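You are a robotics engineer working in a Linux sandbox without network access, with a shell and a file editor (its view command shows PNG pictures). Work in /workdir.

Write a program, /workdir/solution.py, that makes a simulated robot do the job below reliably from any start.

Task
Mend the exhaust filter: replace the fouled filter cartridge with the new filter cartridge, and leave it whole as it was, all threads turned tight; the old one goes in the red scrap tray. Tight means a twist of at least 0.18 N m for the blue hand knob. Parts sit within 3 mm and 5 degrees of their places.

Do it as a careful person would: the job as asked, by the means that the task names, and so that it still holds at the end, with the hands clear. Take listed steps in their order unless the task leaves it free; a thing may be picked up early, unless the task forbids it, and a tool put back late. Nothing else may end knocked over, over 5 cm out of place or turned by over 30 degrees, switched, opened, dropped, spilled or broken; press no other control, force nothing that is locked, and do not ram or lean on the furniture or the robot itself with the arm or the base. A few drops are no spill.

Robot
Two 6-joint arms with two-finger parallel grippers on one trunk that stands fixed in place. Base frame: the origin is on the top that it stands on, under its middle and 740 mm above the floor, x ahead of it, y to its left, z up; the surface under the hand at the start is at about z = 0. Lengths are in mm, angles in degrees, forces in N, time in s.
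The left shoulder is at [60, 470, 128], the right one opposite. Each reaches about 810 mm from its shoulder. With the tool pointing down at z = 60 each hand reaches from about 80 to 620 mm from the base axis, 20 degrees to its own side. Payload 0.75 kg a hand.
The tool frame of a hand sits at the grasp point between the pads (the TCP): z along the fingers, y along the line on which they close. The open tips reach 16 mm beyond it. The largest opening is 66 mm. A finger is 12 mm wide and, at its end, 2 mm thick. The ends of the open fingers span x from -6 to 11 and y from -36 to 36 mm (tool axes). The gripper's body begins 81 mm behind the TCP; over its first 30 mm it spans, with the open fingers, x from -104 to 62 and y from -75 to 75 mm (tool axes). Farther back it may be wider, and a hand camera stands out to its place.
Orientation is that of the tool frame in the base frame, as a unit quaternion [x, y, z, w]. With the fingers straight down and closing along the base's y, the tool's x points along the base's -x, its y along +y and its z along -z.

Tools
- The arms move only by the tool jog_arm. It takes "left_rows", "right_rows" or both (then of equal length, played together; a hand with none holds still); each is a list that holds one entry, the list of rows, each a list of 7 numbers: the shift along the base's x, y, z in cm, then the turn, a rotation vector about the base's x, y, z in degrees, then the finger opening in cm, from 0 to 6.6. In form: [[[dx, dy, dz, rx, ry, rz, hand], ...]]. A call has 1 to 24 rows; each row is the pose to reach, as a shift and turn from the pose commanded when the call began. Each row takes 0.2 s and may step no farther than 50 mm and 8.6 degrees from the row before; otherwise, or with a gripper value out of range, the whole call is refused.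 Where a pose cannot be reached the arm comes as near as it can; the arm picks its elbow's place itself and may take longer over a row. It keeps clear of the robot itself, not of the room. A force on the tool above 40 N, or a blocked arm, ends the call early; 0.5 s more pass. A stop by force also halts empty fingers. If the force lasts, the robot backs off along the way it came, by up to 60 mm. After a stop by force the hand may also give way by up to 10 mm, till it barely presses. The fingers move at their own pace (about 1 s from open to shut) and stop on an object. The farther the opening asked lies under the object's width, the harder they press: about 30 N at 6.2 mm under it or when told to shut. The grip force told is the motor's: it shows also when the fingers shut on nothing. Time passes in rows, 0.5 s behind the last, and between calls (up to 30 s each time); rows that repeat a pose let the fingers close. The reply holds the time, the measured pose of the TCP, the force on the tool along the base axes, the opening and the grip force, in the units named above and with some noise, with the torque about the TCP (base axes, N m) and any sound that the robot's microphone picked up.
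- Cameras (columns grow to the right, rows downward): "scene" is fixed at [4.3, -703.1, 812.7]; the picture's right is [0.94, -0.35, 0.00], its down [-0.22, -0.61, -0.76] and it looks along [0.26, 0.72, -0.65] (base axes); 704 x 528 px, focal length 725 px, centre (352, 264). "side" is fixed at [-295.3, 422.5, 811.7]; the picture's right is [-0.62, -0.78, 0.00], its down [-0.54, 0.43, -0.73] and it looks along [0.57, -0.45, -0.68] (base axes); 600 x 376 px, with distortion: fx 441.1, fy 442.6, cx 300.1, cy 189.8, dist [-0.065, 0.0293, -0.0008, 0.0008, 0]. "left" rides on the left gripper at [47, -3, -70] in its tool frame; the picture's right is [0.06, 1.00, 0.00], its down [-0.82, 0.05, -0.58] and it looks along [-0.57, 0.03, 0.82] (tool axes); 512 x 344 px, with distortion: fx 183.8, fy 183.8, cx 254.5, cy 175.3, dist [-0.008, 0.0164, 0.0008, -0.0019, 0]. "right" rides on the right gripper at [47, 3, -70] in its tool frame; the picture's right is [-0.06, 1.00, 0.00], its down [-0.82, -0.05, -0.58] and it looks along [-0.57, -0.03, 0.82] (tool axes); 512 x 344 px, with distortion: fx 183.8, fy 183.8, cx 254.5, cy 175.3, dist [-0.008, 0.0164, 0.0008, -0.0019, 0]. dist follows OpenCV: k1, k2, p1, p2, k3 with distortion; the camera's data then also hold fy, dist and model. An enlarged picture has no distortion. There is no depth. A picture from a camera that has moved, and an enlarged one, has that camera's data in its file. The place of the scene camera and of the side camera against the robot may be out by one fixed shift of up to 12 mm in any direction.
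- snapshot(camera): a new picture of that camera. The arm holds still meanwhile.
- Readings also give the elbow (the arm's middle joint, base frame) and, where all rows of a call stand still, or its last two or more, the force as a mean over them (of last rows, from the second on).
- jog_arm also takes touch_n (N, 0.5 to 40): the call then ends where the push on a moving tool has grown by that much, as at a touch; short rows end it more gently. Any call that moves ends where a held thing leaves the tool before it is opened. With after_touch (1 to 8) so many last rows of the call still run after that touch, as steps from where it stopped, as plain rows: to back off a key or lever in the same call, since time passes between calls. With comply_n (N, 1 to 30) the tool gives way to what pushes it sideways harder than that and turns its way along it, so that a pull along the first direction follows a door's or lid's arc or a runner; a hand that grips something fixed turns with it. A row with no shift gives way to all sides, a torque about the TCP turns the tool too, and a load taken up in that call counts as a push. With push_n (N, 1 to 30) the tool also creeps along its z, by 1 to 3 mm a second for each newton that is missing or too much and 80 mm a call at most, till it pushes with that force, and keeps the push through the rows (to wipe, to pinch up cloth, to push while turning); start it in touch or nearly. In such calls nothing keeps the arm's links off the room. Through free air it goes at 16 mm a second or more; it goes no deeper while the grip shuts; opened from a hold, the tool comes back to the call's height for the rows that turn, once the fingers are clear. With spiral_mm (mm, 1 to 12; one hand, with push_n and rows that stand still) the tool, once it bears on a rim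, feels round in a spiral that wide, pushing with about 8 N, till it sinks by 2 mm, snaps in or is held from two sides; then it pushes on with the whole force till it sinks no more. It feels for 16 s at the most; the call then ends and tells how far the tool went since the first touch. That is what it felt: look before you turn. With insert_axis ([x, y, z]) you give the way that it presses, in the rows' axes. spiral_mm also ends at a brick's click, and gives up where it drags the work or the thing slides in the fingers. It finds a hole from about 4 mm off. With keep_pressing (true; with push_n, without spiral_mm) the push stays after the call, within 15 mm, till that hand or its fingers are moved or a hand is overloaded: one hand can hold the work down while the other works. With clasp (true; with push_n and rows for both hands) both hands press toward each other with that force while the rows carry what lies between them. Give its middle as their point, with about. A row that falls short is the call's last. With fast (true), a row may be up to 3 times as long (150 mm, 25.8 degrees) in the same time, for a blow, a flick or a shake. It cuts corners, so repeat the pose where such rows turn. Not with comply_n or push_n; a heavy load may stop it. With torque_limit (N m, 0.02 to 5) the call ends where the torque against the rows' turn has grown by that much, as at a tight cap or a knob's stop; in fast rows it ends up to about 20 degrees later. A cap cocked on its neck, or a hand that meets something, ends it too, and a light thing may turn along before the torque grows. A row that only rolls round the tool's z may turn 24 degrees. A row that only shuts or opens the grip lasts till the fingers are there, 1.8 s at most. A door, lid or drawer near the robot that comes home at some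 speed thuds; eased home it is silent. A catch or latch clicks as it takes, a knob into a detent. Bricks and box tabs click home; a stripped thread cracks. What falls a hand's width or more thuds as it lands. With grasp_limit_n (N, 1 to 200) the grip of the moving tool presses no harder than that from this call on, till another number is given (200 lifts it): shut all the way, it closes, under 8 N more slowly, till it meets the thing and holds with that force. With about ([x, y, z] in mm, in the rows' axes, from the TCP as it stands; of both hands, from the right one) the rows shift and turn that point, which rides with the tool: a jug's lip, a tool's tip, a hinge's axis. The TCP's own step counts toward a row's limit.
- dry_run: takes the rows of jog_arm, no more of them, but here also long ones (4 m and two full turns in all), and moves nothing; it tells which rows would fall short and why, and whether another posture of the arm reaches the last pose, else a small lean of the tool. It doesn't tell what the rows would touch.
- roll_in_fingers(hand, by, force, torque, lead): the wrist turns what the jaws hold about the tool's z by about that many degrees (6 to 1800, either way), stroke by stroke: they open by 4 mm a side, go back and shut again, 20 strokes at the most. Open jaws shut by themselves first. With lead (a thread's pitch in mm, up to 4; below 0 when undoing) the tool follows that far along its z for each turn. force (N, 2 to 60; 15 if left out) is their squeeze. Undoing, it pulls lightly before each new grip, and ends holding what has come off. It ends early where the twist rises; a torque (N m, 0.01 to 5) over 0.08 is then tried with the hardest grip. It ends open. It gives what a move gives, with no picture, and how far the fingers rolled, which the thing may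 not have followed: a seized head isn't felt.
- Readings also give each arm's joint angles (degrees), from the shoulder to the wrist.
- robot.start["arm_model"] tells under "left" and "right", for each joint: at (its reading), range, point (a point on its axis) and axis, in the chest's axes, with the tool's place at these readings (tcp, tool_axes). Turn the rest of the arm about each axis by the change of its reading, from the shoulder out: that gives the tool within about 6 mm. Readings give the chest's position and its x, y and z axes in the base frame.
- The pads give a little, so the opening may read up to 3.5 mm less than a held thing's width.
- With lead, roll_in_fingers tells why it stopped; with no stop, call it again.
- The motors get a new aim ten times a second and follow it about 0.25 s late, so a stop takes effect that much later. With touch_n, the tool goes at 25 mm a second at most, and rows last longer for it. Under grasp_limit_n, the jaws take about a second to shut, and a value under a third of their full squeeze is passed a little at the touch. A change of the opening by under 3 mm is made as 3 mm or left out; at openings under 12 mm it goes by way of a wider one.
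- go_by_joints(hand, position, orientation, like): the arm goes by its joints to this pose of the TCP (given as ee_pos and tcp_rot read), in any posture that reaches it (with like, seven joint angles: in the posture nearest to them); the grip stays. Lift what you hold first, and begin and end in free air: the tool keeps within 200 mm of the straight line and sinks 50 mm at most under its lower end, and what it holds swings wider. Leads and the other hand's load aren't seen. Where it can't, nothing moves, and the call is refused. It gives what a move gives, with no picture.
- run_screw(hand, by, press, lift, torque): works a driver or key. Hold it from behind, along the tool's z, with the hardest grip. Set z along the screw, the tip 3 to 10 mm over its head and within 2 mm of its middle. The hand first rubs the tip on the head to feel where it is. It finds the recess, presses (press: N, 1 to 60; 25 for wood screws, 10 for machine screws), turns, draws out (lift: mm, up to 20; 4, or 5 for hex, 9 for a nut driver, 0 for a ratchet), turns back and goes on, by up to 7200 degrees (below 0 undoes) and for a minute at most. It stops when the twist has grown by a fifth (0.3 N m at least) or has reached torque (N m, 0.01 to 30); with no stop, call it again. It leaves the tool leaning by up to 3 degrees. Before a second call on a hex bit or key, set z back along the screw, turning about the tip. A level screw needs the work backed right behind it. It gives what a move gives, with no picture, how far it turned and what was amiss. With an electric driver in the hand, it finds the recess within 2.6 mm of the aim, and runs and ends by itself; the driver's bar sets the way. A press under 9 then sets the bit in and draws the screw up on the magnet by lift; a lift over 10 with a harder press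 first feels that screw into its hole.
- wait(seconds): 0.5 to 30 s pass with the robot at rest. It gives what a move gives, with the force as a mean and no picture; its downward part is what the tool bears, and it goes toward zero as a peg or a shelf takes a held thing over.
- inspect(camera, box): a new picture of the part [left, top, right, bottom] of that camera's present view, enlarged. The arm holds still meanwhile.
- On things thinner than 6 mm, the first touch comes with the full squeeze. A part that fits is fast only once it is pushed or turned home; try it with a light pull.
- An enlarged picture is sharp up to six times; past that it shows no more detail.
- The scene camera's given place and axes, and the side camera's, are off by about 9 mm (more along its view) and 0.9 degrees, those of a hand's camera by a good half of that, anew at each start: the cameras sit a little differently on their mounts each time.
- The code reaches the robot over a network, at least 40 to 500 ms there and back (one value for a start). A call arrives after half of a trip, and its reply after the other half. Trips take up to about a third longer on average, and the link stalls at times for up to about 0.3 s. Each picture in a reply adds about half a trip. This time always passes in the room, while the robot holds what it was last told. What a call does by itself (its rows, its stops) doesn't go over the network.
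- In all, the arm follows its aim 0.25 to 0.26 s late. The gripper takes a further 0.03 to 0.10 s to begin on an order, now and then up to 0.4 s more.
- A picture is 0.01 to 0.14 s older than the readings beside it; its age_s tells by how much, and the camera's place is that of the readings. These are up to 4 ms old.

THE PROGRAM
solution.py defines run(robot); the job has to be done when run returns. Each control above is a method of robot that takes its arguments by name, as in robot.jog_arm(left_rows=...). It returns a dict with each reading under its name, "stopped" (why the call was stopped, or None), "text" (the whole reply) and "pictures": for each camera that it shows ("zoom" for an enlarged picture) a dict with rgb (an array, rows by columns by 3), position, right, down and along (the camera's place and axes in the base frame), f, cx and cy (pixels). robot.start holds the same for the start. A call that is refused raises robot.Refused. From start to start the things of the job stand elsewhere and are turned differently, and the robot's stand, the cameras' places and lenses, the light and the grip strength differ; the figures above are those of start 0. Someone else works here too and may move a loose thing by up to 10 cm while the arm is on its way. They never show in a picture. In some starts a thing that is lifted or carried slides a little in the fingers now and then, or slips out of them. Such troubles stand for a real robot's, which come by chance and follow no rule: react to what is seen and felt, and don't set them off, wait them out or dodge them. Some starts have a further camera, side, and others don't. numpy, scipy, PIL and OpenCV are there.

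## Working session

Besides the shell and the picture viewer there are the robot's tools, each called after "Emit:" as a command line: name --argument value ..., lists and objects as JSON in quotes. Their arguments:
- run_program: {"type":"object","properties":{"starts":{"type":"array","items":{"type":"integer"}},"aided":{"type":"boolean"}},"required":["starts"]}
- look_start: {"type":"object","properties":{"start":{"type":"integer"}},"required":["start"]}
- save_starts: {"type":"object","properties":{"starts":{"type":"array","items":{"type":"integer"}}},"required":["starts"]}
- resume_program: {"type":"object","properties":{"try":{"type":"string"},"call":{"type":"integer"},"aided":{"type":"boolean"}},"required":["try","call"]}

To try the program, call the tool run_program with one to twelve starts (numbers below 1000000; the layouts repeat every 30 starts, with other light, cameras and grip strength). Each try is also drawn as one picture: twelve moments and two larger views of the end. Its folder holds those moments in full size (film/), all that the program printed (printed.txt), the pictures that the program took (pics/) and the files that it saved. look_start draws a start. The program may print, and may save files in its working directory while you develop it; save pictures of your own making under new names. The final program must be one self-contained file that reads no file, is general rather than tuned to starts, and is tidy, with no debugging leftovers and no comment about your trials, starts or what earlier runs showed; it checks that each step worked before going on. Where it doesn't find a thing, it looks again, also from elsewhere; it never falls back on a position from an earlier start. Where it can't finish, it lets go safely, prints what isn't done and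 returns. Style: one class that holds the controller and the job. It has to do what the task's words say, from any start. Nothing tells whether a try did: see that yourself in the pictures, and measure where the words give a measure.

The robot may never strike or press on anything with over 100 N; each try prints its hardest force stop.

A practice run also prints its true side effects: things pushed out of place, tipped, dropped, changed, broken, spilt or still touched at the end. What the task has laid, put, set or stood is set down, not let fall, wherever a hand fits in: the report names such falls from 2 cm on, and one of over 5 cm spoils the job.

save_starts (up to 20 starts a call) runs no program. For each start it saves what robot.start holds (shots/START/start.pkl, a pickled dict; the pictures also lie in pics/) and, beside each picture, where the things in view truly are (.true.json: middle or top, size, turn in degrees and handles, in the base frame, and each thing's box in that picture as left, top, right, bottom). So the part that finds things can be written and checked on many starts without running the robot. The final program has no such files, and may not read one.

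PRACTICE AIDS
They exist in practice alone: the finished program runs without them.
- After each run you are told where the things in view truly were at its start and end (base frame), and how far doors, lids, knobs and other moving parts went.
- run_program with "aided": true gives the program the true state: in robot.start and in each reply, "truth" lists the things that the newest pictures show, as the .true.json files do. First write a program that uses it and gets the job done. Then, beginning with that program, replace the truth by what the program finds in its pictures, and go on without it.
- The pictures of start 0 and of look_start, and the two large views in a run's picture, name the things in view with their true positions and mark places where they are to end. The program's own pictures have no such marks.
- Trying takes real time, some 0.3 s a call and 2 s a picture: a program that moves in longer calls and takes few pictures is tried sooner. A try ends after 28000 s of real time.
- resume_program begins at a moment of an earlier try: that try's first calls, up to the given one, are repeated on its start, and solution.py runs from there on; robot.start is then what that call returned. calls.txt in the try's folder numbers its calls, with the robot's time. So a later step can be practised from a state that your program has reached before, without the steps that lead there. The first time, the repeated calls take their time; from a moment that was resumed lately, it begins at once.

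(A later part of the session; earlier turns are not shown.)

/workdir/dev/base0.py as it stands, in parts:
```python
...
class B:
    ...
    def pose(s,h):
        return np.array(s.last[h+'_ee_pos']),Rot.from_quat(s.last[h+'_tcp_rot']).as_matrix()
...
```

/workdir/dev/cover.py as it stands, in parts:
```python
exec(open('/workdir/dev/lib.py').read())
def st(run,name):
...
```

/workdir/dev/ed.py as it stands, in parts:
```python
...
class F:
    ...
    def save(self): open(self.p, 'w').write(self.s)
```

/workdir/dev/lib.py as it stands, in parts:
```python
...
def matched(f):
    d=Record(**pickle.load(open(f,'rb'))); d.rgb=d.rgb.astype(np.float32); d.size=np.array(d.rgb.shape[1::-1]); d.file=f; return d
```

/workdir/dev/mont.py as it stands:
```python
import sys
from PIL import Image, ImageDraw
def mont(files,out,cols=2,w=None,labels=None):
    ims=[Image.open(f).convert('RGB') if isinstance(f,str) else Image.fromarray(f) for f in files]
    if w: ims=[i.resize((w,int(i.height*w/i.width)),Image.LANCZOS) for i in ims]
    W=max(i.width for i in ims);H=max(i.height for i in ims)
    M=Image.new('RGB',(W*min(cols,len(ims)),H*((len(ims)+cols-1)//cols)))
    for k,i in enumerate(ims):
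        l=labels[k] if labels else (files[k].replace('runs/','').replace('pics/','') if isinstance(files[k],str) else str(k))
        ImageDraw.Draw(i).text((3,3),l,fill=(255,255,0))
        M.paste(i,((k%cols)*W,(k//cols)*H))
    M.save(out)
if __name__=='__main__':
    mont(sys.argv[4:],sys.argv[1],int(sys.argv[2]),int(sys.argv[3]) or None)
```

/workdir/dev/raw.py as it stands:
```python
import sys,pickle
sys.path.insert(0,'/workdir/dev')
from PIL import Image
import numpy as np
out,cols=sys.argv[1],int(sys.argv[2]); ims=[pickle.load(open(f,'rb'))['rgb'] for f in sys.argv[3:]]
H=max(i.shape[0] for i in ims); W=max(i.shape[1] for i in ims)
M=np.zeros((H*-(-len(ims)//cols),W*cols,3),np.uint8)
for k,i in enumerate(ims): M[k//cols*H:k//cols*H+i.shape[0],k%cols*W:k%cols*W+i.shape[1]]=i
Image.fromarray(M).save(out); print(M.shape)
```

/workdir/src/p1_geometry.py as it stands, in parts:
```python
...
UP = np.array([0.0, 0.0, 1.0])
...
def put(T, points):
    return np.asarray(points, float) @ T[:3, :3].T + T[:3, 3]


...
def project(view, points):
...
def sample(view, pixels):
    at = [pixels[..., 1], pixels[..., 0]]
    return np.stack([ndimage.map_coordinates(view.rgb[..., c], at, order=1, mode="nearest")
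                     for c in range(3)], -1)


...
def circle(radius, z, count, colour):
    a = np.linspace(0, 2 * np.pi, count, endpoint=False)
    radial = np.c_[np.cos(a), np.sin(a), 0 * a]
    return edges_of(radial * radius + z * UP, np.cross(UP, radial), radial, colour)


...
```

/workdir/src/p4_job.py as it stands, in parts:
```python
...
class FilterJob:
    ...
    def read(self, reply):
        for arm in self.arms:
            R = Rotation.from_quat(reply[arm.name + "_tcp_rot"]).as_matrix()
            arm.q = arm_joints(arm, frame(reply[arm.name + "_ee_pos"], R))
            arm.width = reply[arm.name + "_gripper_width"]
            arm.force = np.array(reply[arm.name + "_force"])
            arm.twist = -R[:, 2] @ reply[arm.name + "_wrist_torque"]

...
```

```bash
cd /workdir; ./L 028_start73 | cut -c1-140 | awk '/DROP new/{f=1} f' | grep -v settle | head -75
```

```text
DROP new cartridge [133.31  16.31  53.22]
RECOVER LookupError('dropped new cartridge') 287
LOCATE new cartridge 287
  v64 CARTRIDGE sup 0.35 sh 1.00 d [ 2.4  4.6 -0.5] at [86.1 26.7 -0.5] lean 0.5
  v64 CARTRIDGE sup 0.91 sh 1.00 d [19.  -1.7  0.1] at [65.9 22.  16.9] lean 90.2
  v64 CARTRIDGE sup 0.87 sh 1.00 d [19.  -1.7  0. ] at [139.9  19.6  16.3] lean 89.4
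  located [102.92  20.59  16.71] lean 90 heading -2 low -0.0 cpu 2.8
PICK  call 291 t 604 new cartridge
SHOVE  call 291 t 604 new cartridge
  shove left [ 96.09 -18.17  22.  ] [106.33  39.93  22.  ] tilt 20
RECOVER LookupError('the new cartridge had to be pushed') 300
LOCATE new cartridge 300
  v66 CARTRIDGE sup 0.17 sh 1.00 d [2.4 2.4 0.7] at [135.4 -69.8   0.7] lean 0.2
  v66 CARTRIDGE sup 0.21 sh 0.75 d [ 30.9 -13.1  -0. ] at [ 131.2 -101.9   13. ] lean 84.5
  v66 CARTRIDGE sup 0.21 sh 0.74 d [ 31.  -12.8   0.4] at [196.8 -68.2  21.3] lean 96.7
  v67 CARTRIDGE sup 0.43 sh 1.00 d [ 7.3  3.1 -0.6] at [116.   70.8  -0.6] lean 0.1
  v67 CARTRIDGE sup 0.94 sh 1.00 d [-4.9 -1.5 -1.4] at [67.2 60.2 15.2] lean 90.0
  v67 CARTRIDGE sup 0.78 sh 1.00 d [-5.3 -1.3 -0.2] at [140.   72.1  15.8] lean 89.0
  located [103.76  66.12  15.22] lean 90 heading 9 low -1.4 cpu 7.2
PICK  call 306 t 643 new cartridge
  plan new cartridge left 55 [103.76  66.12  15.22] lean 90 tilt 48 yaw 180 cpu 0.9
  v68 CARTRIDGE sup 0.97 sh 0.59 d [-3.   1.1 -0.1] at [64.2 61.3 15.5] lean 90.7
  v69 CARTRIDGE sup 0.78 sh 1.00 d [1.2 0.  1.1] at [65.5 61.2 16.2] lean 90.0
  width 30.0
  v70 CARTRIDGE sup 0.73 sh 1.00 d [-3.1 -0.5  0.2] at [ 63.1  55.8 222.5] lean 90.5
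SET_ASIDE  call 321 t 677 left
  set_down [152.  16.   0.] lean 0 tool tilt 42
  v71 CARTRIDGE sup 0.82 sh 1.00 d [3.  1.2 3.2] at [158.2  17.   57.6] lean 3.4
  press -10 short 1.6 [0.78 1.39 8.41] F [ 1.  -0.5  2.3] foot [152.54  18.02   8.4 ]
  press 2 short 2.7 [1.68 0.28 0.65] F [0.3 0.7 6.6] foot [153.41  16.41   0.66]
  press 6 short 6.4 [ 0.9  -1.6   0.37] F [ 0.5  2.2 11. ] foot [152.44  13.86   0.4 ]
  v72 CARTRIDGE sup 0.81 sh 1.00 d [-1.5  2.7 -1.3] at [150.6  17.1  -1.3] lean 1.1
PICK  call 333 t 701 new cartridge
  plan new cartridge right 60 [150.58  17.13  35.67] lean 0 tilt 0 yaw 45 cpu 0.7
  v73 CARTRIDGE sup 0.79 sh 1.00 d [ 1.6 -5.1  2.1] at [152.8  12.1   0.8] lean 0.9
  v74 CARTRIDGE sup 0.62 sh 1.00 d [-0.6  0.2  0.2] at [152.9  12.7   1. ] lean 1.2
  width 30.7
  v75 CARTRIDGE sup 0.68 sh 1.00 d [-0.2 -0.1 -0.1] at [153.2  13.4 162.5] lean 0.4
THREAD  call 345 t 727 right
  v76 BASE sup 0.96 sh 0.84 d [0.1 0.2 0.3] at [280.9 -19.3   0.3] lean 0.2
  v77 CARTRIDGE sup 0.59 sh 1.00 d [ 0.8 -0.2 -0.7] at [284.  -19.4 159.7] lean 1.0
  v78 CARTRIDGE sup 0.33 sh 1.00 d [ 3.9 -3.3  1.2] at [287.8 -19.3 122.3] lean 5.2
  v78 CARTRIDGE sup 0.41 sh 0.70 d [ 4.2  2.6 19. ] at [289.  -13.6 140.1] lean 6.4
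  press -16 short 4.5 [ 1.4  -0.68 20.51] F [ 8.  10.1  6.3] foot [282.28 -18.92  66.79]
  press 5 short 3.7 [ 1.48 -0.27 -1.28] F [ 7.4 10.2  5.7] foot [282.62 -18.41  45.  ]
  v79 CARTRIDGE sup 0.38 sh 0.80 d [9.6 4.9 2.9] at [293.7 -13.4  47.9] lean 2.7
  v79 CARTRIDGE sup 0.62 sh 0.65 d [-6.1 -0.1 19.3] at [266.9 -18.2  65.2] lean 14.3
  v80 CARTRIDGE sup 0.53 sh 0.74 d [ 7.2 -1.   7.2] at [284.9 -20.2  86.6] lean 5.2
  press -16 short 3.3 [ 1.39 -0.47 19.34] F [11.9 12.5  6.4] foot [282.27 -19.56  65.61]
  press 5 short 9.5 [ 1.26 -0.49  4.48] F [ 9.2  6.3 16.4] foot [282.16 -19.53  50.75]
  v81 CARTRIDGE sup 0.65 sh 0.75 d [-2.8  0.6  9.3] at [283.1 -19.1  60.3] lean 5.9
  v82 CARTRIDGE sup 0.51 sh 1.00 d [-2.8 -0.  -1.5] at [279.7 -19.3  80.5] lean 1.6
  press -16 short 0.6 [-1.68  0.69 16.55] F [-0.3  0.6  3.4] foot [280.3  -18.55  62.83]
  press 5 short 16.9 [-0.03  0.74 11.86] F [-2.2 -2.1 24.3] foot [281.04 -17.94  58.13]
  v83 CARTRIDGE sup 0.61 sh 0.91 d [1.  0.2 0.7] at [282.3 -18.4  58.8] lean 0.8
  v84 CARTRIDGE sup 0.67 sh 1.00 d [-0.7 -0.  -0.3] at [279.9 -19.2  82.3] lean 1.4
  press -16 short 3.0 [-0.25  0.31 19.03] F [0.  1.2 1.7] foot [279.97 -17.67  65.31]
  press 5 short 17.2 [-0.7   1.51 12.22] F [-2.5 -5.  20.5] foot [280.34 -17.3   58.49]
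  v85 CARTRIDGE sup 0.69 sh 0.89 d [ 1.1  0.1 -0.4] at [281.5 -17.7  58.1] lean 0.4
  v86 CARTRIDGE sup 0.70 sh 1.00 d [-0.4  0.1 -0.2] at [280.7 -19.1  86.6] lean 0.3
  press -16 short 2.5 [ 0.3   0.8  18.55] F [ 5.7 11.6  5.4] foot [280.72 -19.19  64.82]
  press 5 short 16.9 [-0.34 -0.16 11.88] F [ 0.   1.9 23.3] foot [280.75 -18.83  58.16]
  v87 CARTRIDGE sup 0.73 sh 0.93 d [ 0.1 -0.3 -0.1] at [281.4 -18.9  58. ] lean 1.8
  v88 CARTRIDGE sup 0.65 sh 1.00 d [-1.  -0.2  0. ] at [279.9 -19.1  83.3] lean 0.5
  press -16 short 6.2 [ 0.15  0.1  22.16] F [5.6 9.1 5.2] foot [280.   -19.07  68.43]
  press 5 short 17.0 [-0.77  0.01 12.03] F [ 0.9  2.6 22.1] foot [280.24 -18.83  58.3 ]
  v89 CARTRIDGE sup 0.65 sh 0.91 d [ 0.6 -0.2 -0.2] at [281.1 -19.   58.1] lean 0.8
  v90 CARTRIDGE sup 0.65 sh 1.00 d [-0.2  0.1 -0.1] at [280.7 -19.3  85. ] lean 0.4
  press -16 short 8.7 [-1.01  0.64 24.73] F [ 3.7 14.6  5.9] foot [280.7  -19.21  71.  ]
  v91 CARTRIDGE sup 0.64 sh 1.00 d [-0.1 -0.4 -0.1] at [280.3 -19.6  86.8] lean 0.3
  press -16 short 0.8 [ 0.27 -0.37 15.15] F [-2.4  1.1  2.2] foot [281.68 -18.51  61.43]
  press 5 short 16.1 [ 1.12  0.62 11.05] F [-4.3 -3.5 23.7] foot [282.23 -18.02  57.33]
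  v92 CARTRIDGE sup 0.70 sh 0.89 d [0.1 0.3 0.9] at [282.1 -18.4  58.2] lean 0.2
  v93 CARTRIDGE sup 0.58 sh 1.00 d [-1.  -0.1  0.4] at [281.  -19.1  83.3] lean 0.6
  press -16 short 2.3 [-1.81  0.56 18.34] F [-5.4 -2.6  2.1] foot [281.59 -18.45  64.61]
```

```bash
cd /workdir; ./L 028_start48 | cut -c1-150 | awk '/DROP new/{f=1} f' | head -52
```

```text
DROP new cartridge [111.31  -7.17  71.53]
RECOVER LookupError('dropped new cartridge') 262
LOCATE new cartridge 262
  v75 CARTRIDGE sup 0.31 sh 1.00 d [ 3.  -3.4 -0.9] at [140.6 -60.6  -0.9] lean 0.4
  v75 CARTRIDGE sup 0.85 sh 1.00 d [31.3 -3.1 -1.1] at [132.2 -65.3  14.5] lean 88.5
  v75 CARTRIDGE sup 0.79 sh 1.00 d [32.5 -3.2 -4.1] at [206.6 -55.1  11.5] lean 88.4
  located [168.8  -60.02  15.48] lean 88 heading 8 low -2.0 cpu 4.1
PICK  call 266 t 676 new cartridge
SHOVE  call 266 t 676 new cartridge
  shove right [210.57 -95.06  22.  ] [165.37 -57.14  22.  ] tilt 0
  settle True 2 [ 1.   0.2 -1.2  0.  -0.3] z 72
RECOVER LookupError('the new cartridge had to be pushed') 273
LOCATE new cartridge 273
  v77 CARTRIDGE sup 0.42 sh 1.00 d [  8.4 -13.2  -3.7] at [118.8 -12.1  -3.7] lean 0.7
  v77 CARTRIDGE sup 0.42 sh 1.00 d [ 23.4 -17.   -1.3] at [152.9 -47.5  16.3] lean 91.6
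  v77 CARTRIDGE sup 0.38 sh 1.00 d [19.5 -3.9 -2.5] at [163.1  12.2  15.1] lean 91.5
  v78 CARTRIDGE sup 0.42 sh 1.00 d [-0.7  0.9 -0.3] at [134.2 -38.6  -0.2] lean 1.3
  v78 CARTRIDGE sup 0.73 sh 1.00 d [21.1  9.  -1.9] at [122.5 -47.9  12.7] lean 86.8
  v78 CARTRIDGE sup 0.66 sh 1.00 d [22.3  7.  -0.9] at [189.1 -15.9  18.3] lean 93.9
  v79 CARTRIDGE sup 0.40 sh 1.00 d [-9.5  4.5 -1.6] at [121.1 -11.   -1.6] lean 0.8
  v79 CARTRIDGE sup 0.77 sh 1.00 d [ 26.5 -17.2  -0.7] at [124.1 -50.1  13. ] lean 85.6
  v79 CARTRIDGE sup 0.65 sh 1.00 d [ 25.2 -16.   -1.6] at [186.9 -12.3  14.8] lean 89.7
  v80 CARTRIDGE sup 0.41 sh 1.00 d [-2.   6.  -0.3] at [160.6 -23.5  -0.3] lean 0.4
  v80 CARTRIDGE sup 0.71 sh 1.00 d [-6.4 -3.1 -0.3] at [123.8 -50.1  13.8] lean 86.2
  v80 CARTRIDGE sup 0.63 sh 1.00 d [-7.6 -1.7 -1.7] at [186.5 -11.6  14.7] lean 89.7
  located [156.58 -32.68  15.88] lean 86 heading 28 low -3.4 cpu 25.9
PICK  call 280 t 705 new cartridge
  plan new cartridge right 55 [156.58 -32.68  15.88] lean 86 tilt 0 yaw 180 cpu 1.0
  v81 CARTRIDGE sup 0.84 sh 1.00 d [-3.5  0.3  0.7] at [120.4 -49.6  16.7] lean 90.1
  settle False 4 [-1.2 -4.8  0.4 -1.  -0.7] z 61
  v82 CARTRIDGE sup 0.89 sh 1.00 d [ 0.  -0.2  0.6] at [120.3 -49.8  17.3] lean 90.2
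  settle False 4 [-1.8 -2.1 -0.3 -0.7 -0.6] z 19
  width 27.7
  v83 CARTRIDGE sup 0.76 sh 1.00 d [-0.4 -0.3  3.9] at [120.2 -46.8 223.3] lean 90.3
SET_ASIDE  call 297 t 767 right
  set_down [107.    -7.78  16.6 ] lean 90 tool tilt 1
  v84 CARTRIDGE sup 0.69 sh 1.00 d [ 1.  -0.   0.1] at [107.2 -12.   70.1] lean 90.3
  settle False 3 [-2.  -4.4  0.5 -1.4 -0.5] z 59
  press -10 short 1.7 [ 1.34 -6.33 11.67] F [0.3 1.  2.4] foot [108.34 -13.67  28.3 ]
  press 2 short 5.1 [-0.53 -6.44  3.14] F [ 0.1 -4.7 11.7] foot [106.49 -13.86  19.97]
  v85 CARTRIDGE sup 0.73 sh 1.00 d [ 0.7 -2.   0.7] at [105.9 -18.8  17.3] lean 90.0
PICK  call 309 t 789 new cartridge
  plan new cartridge left 19.0 [142.88 -19.4   17.34] lean 90 tilt -6 yaw 0 cpu 1.3
  v86 CARTRIDGE sup 0.77 sh 1.00 d [ 0.7  3.5 -2.6] at [106.6 -15.4  13.6] lean 88.3
  settle True 3 [-0.1 -1.   0.4  0.2  0. ] z 60
  v87 CARTRIDGE sup 0.80 sh 1.00 d [ 0.3 -0.1 -0.2] at [106.9 -15.6  13.3] lean 88.1
  settle True 2 [ 0.1  0.2 -0.   0.1  0.2] z 20
  width 29.3
  v88 CARTRIDGE sup 0.70 sh 1.00 d [ 1.  -0.5 -0.1] at [182.3 -20.2 215.3] lean 92.2
SET_ASIDE  call 325 t 826 left
  set_down [115.   -16.25  16.6 ] lean 90 tool tilt 8
  v89 CARTRIDGE sup 0.77 sh 0.95 d [ 2.2 -1.6  1.2] at [116.5 -15.3  67. ] lean 89.0
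```

```bash
cd /workdir; python3 dev/raw.py v/a.png 3 runs/028_start73/m0{64,67,68,69,70,74,76,77,85}.pkl
```

```text
(1038, 1536, 3)
```

View /workdir/v/a.png

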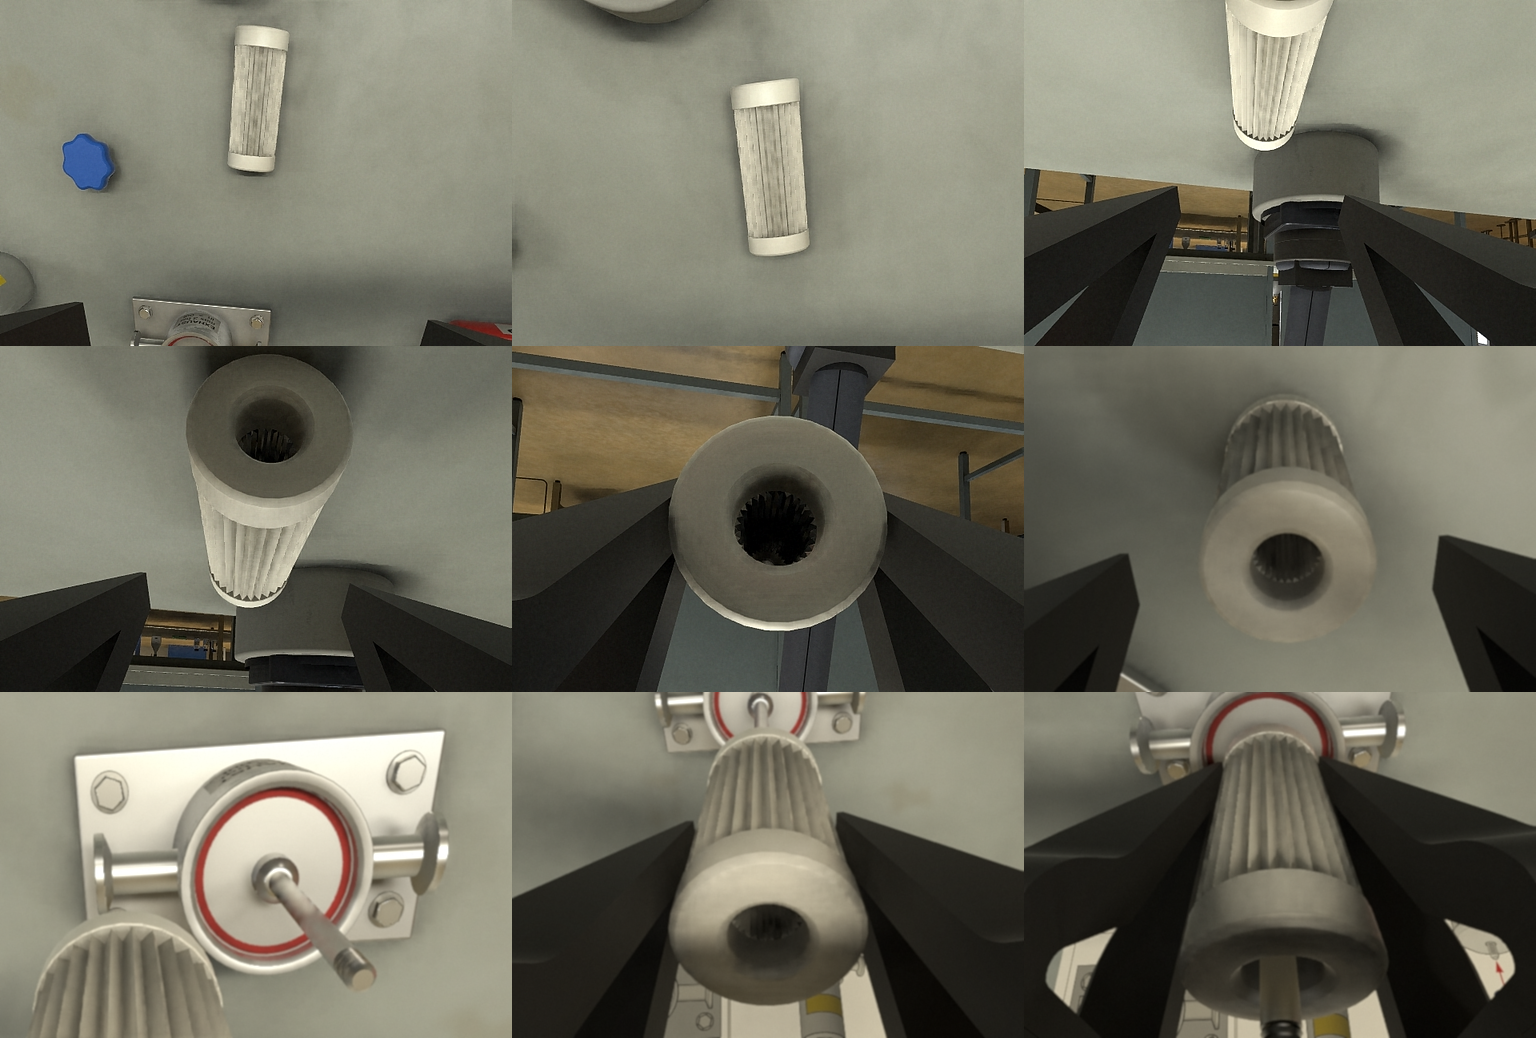

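```bash
cd /workdir; cat > dev/ends.py <<'EOF'
exec(open('/workdir/dev/lib.py').read())
ims=[]
for f in sys.argv[1:]:
    d=matched(f); pose=d.fit; eye=put(inv(pose),d.pose[:3,3])
    a0=np.arctan2(eye[1],eye[0])
    a,z=np.meshgrid(a0+np.radians(np.arange(-50,50,1.)),np.arange(80,-6,-.2))
    P=np.stack([16.55*np.cos(a),16.55*np.sin(a),z],-1).reshape(-1,3)
    im=sample(d,project(d,put(pose,P))).reshape(*a.shape,3).astype(np.uint8)
    for zz in (0,9,65,74): im[int(round((80-zz)/.2)),:14]=(255,0,0)
    x,y=np.meshgrid(np.arange(-17,17,.34),np.arange(-17,17,.34))
    zf=74 if eye[2]>37 else 0
    face=sample(d,project(d,put(pose,np.stack([x,y,0*x+zf],-1)))).astype(np.uint8)
    cv2.circle(face,(50,50),int(7.5/.34),(255,0,0),1)
    print(f,eye.round(), 'cos %.2f'%((abs(eye[2]-37)-37)/norm(eye-zf*UP)))
    ims.append(np.vstack([im,face[:100,:100]]))
Image.fromarray(cv2.resize(np.hstack(ims),None,fx=1.4,fy=1.4)).save('v/a.png')
EOF
python3 dev/ends.py runs/028_start73/m0{64,67,69,70,74}.pkl runs/025_start16/m0{49,51,54,55,62}.pkl
```

```text
runs/028_start73/m064.pkl [-350.  -21.   43.] cos -0.09
runs/028_start73/m067.pkl [-358.  -15.   73.] cos -0.00
runs/028_start73/m069.pkl [-52.   5. 131.] cos 0.73
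runs/028_start73/m070.pkl [-17.   3. 135.] cos 0.96
runs/028_start73/m074.pkl [ 44. -12. 168.] cos 0.90
runs/025_start16/m049.pkl [-151.    3.   83.] cos 0.06
runs/025_start16/m051.pkl [-84.   4.  86.] cos 0.14
runs/025_start16/m054.pkl [-157.   -1.   46.] cos -0.17
runs/025_start16/m055.pkl [-124.   -0.   47.] cos -0.22
runs/025_start16/m062.pkl [-40. -46. 157.] cos 0.80
```

View /workdir/v/a.png

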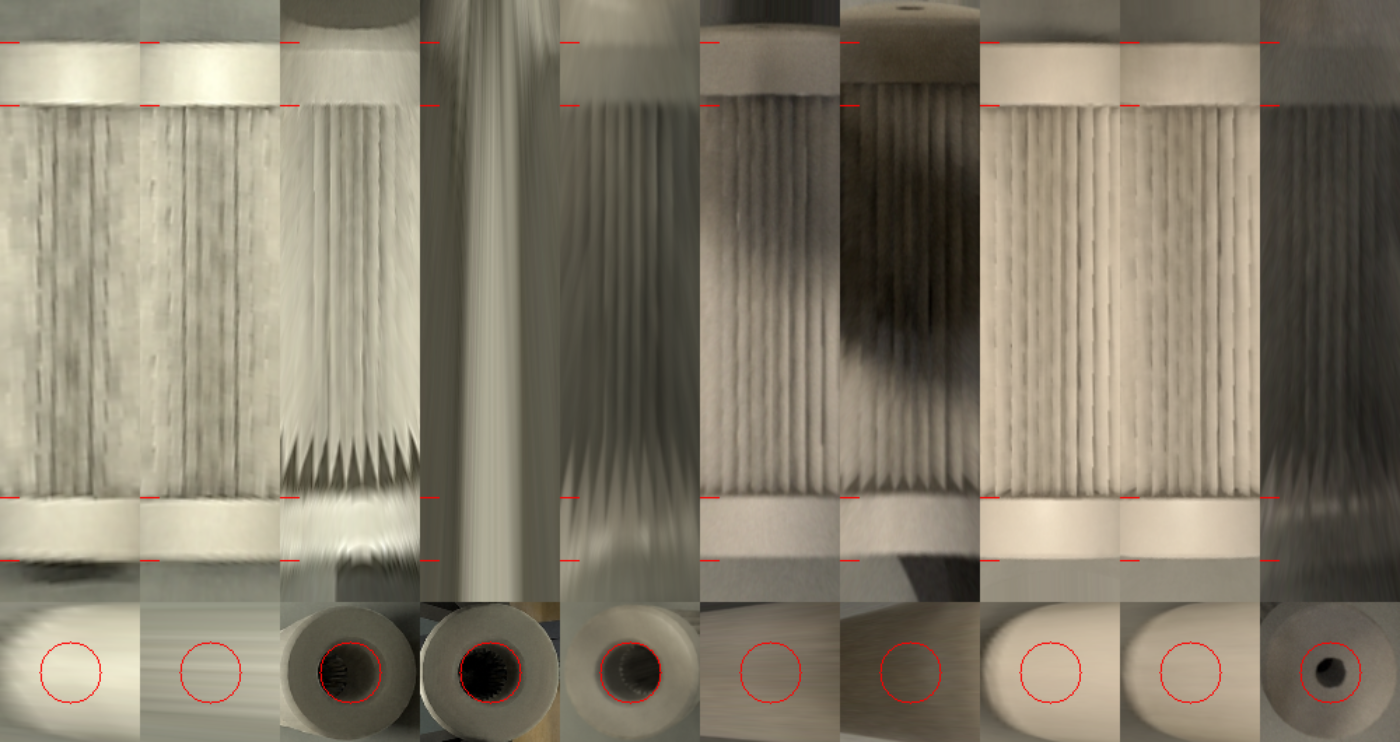

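```bash
cd /workdir; ./L 028_start48 | cut -c1-150 | awk '/SET_ASIDE  call 325/{f=1} f' | head -60
```

```text
SET_ASIDE  call 325 t 826 left
  set_down [115.   -16.25  16.6 ] lean 90 tool tilt 8
  v89 CARTRIDGE sup 0.77 sh 0.95 d [ 2.2 -1.6  1.2] at [116.5 -15.3  67. ] lean 89.0
  settle True 1 [-0.7  1.4  1.8  0.2 -0.1] z 65
  press -10 short 1.2 [-0.7   2.79 11.2 ] F [-0.4 -1.3  2.4] foot [114.28 -13.24  28.19]
  press 2 short 1.6 [ 0.26  2.49 -0.35] F [ 0.8 -1.2  6.1] foot [115.27 -13.7   16.17]
  press 6 short 5.5 [ 0.27  2.58 -0.45] F [-0.4  2.2 14.6] foot [115.27 -13.62  16.18]
  v90 CARTRIDGE sup 0.64 sh 1.00 d [ 1.4 -2.1 -0.1] at [115.6 -13.3  16.5] lean 90.0
PICK  call 337 t 852 new cartridge
  plan new cartridge right 55 [152.62 -13.46  16.47] lean 90 tilt -18 yaw 0 cpu 1.7
  v91 CARTRIDGE sup 0.78 sh 1.00 d [-1.7 -2.7  0.7] at [113.9 -16.1  17.5] lean 90.5
  settle False 4 [11.4  0.3 11.6 -1.8 -0.8] z 59
  v92 CARTRIDGE sup 0.78 sh 1.00 d [ 0.1  0.  -0.2] at [114.  -15.6  17.4] lean 90.8
   STOP 883: stopped in row 4 (right hand): the force on the tool passed its limit at 42 N (the readings are from after the stop); the commanded pose 
   STOP 885: stopped in row 5 (right hand): the force on the tool passed its limit at 44 N (the readings are from after the stop); the commanded pose 
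   STOP 886: stopped in row 5 (right hand): the force on the tool passed its limit at 48 N (the readings are from after the stop); the commanded pose 
   STOP 888: stopped in row 5 (right hand): the force on the tool passed its limit at 44 N (the readings are from after the stop); the commanded pose 
  settle False 4 [19.6  6.8 43.4 -5.3 -2. ] z 20
  width 0.0
RECOVER LookupError('the new cartridge is not between the fingers') 354
LOCATE new cartridge 354
  v94 CARTRIDGE sup 0.35 sh 1.00 d [-2.3  2.1 -0.3] at [161.4 -15.1  -0.3] lean 1.3
  v94 CARTRIDGE sup 0.75 sh 1.00 d [-10.8   2.6  -3.8] at [116.  -15.2  11.4] lean 87.8
  v94 CARTRIDGE sup 0.85 sh 1.00 d [-10.8   2.6  -3.6] at [190.  -15.8  14.3] lean 92.1
  located [152.98 -15.48  12.96] lean 92 heading 180 low -4.9 cpu 5.3
PICK  call 358 t 897 new cartridge
  plan new cartridge right 19.0 [152.98 -15.48  12.96] lean 92 tilt -18 yaw 180 cpu 1.6
  v95 CARTRIDGE sup 0.75 sh 1.00 d [-1.2 -0.2  1.8] at [188.7 -16.1  15.2] lean 90.6
  settle False 4 [11.   0.8 13.1 -2.  -0.6] z 57
  v96 CARTRIDGE sup 0.75 sh 1.00 d [-1.6 -0.5 -0.1] at [187.1 -16.3  13.9] lean 88.8
   STOP 919: stopped in row 5 (right hand): the force on the tool passed its limit at 43 N (the readings are from after the stop); the commanded pose 
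   STOP 921: stopped in row 5 (right hand): the force on the tool passed its limit at 43 N (the readings are from after the stop); the commanded pose 
   STOP 923: stopped in row 4 (right hand): the force on the tool passed its limit at 44 N (the readings are from after the stop); the commanded pose 
   STOP 924: stopped in row 5 (right hand): the force on the tool passed its limit at 46 N (the readings are from after the stop); the commanded pose 
  settle False 4 [21.4  4.1 42.2 -4.8 -1.8] z 20
  width 0.0
RECOVER LookupError('the new cartridge is not between the fingers') 372
LOCATE new cartridge 372
  v98 CARTRIDGE sup 0.35 sh 1.00 d [-2.7  0.8 -0. ] at [160.8 -14.8  -0. ] lean 1.7
  v98 CARTRIDGE sup 0.80 sh 1.00 d [-11.1   1.2  -3.8] at [115.7 -15.   11.5] lean 88.0
  v98 CARTRIDGE sup 0.88 sh 1.00 d [-11.1   1.3  -3.5] at [189.7 -15.7  14.4] lean 92.0
  located [152.72 -15.35  13.07] lean 92 heading 179 low -4.8 cpu 4.7
PICK  call 376 t 933 new cartridge
  plan new cartridge left 19.0 [152.72 -15.35  13.07] lean 92 tilt -18 yaw 180 cpu 1.4
  v99 CARTRIDGE sup 0.78 sh 1.00 d [-1.2  1.6  1.1] at [188.5 -13.9  14.6] lean 90.6
   STOP 959: stopped in row 5 (left hand): the force on the tool passed its limit at 40 N (the readings are from after the stop); the commanded pose i
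  settle False 4 [14.3  1.6 13.4  1.7 -0.6] z 57
  v100 CARTRIDGE sup 0.78 sh 1.00 d [-0.5 -0.4  2.1] at [188.1 -14.4  16. ] lean 89.5
   STOP 963: stopped in row 5 (left hand): the force on the tool passed its limit at 40 N (the readings are from after the stop); the commanded pose i
   STOP 965: stopped in row 5 (left hand): the force on the tool passed its limit at 44 N (the readings are from after the stop); the commanded pose i
   STOP 967: stopped in row 5 (left hand): the force on the tool passed its limit at 41 N (the readings are from after the stop); the commanded pose i
   STOP 968: stopped in row 5 (left hand): the force on the tool passed its limit at 44 N (the readings are from after the stop); the commanded pose i
  settle False 4 [23.  -3.1 41.6  5.  -1.5] z 20
  width 0.0
RECOVER LookupError('the new cartridge is not between the fingers') 391
LOCATE new cartridge 391
  v102 CARTRIDGE sup 0.31 sh 1.00 d [-2.5 -2.6 -0.4] at [163.6 -19.5  -0.4] lean 1.3
  v102 CARTRIDGE sup 0.80 sh 1.00 d [-12.7   1.9  -3.2] at [115.8 -15.2  12.4] lean 88.5
  v102 CARTRIDGE sup 0.87 sh 1.00 d [-12.7   1.9  -2.9] at [189.8 -16.1  14.8] lean 91.6
  located [152.8  -15.59  13.74] lean 92 heading 179 low -3.8 cpu 4.4
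```

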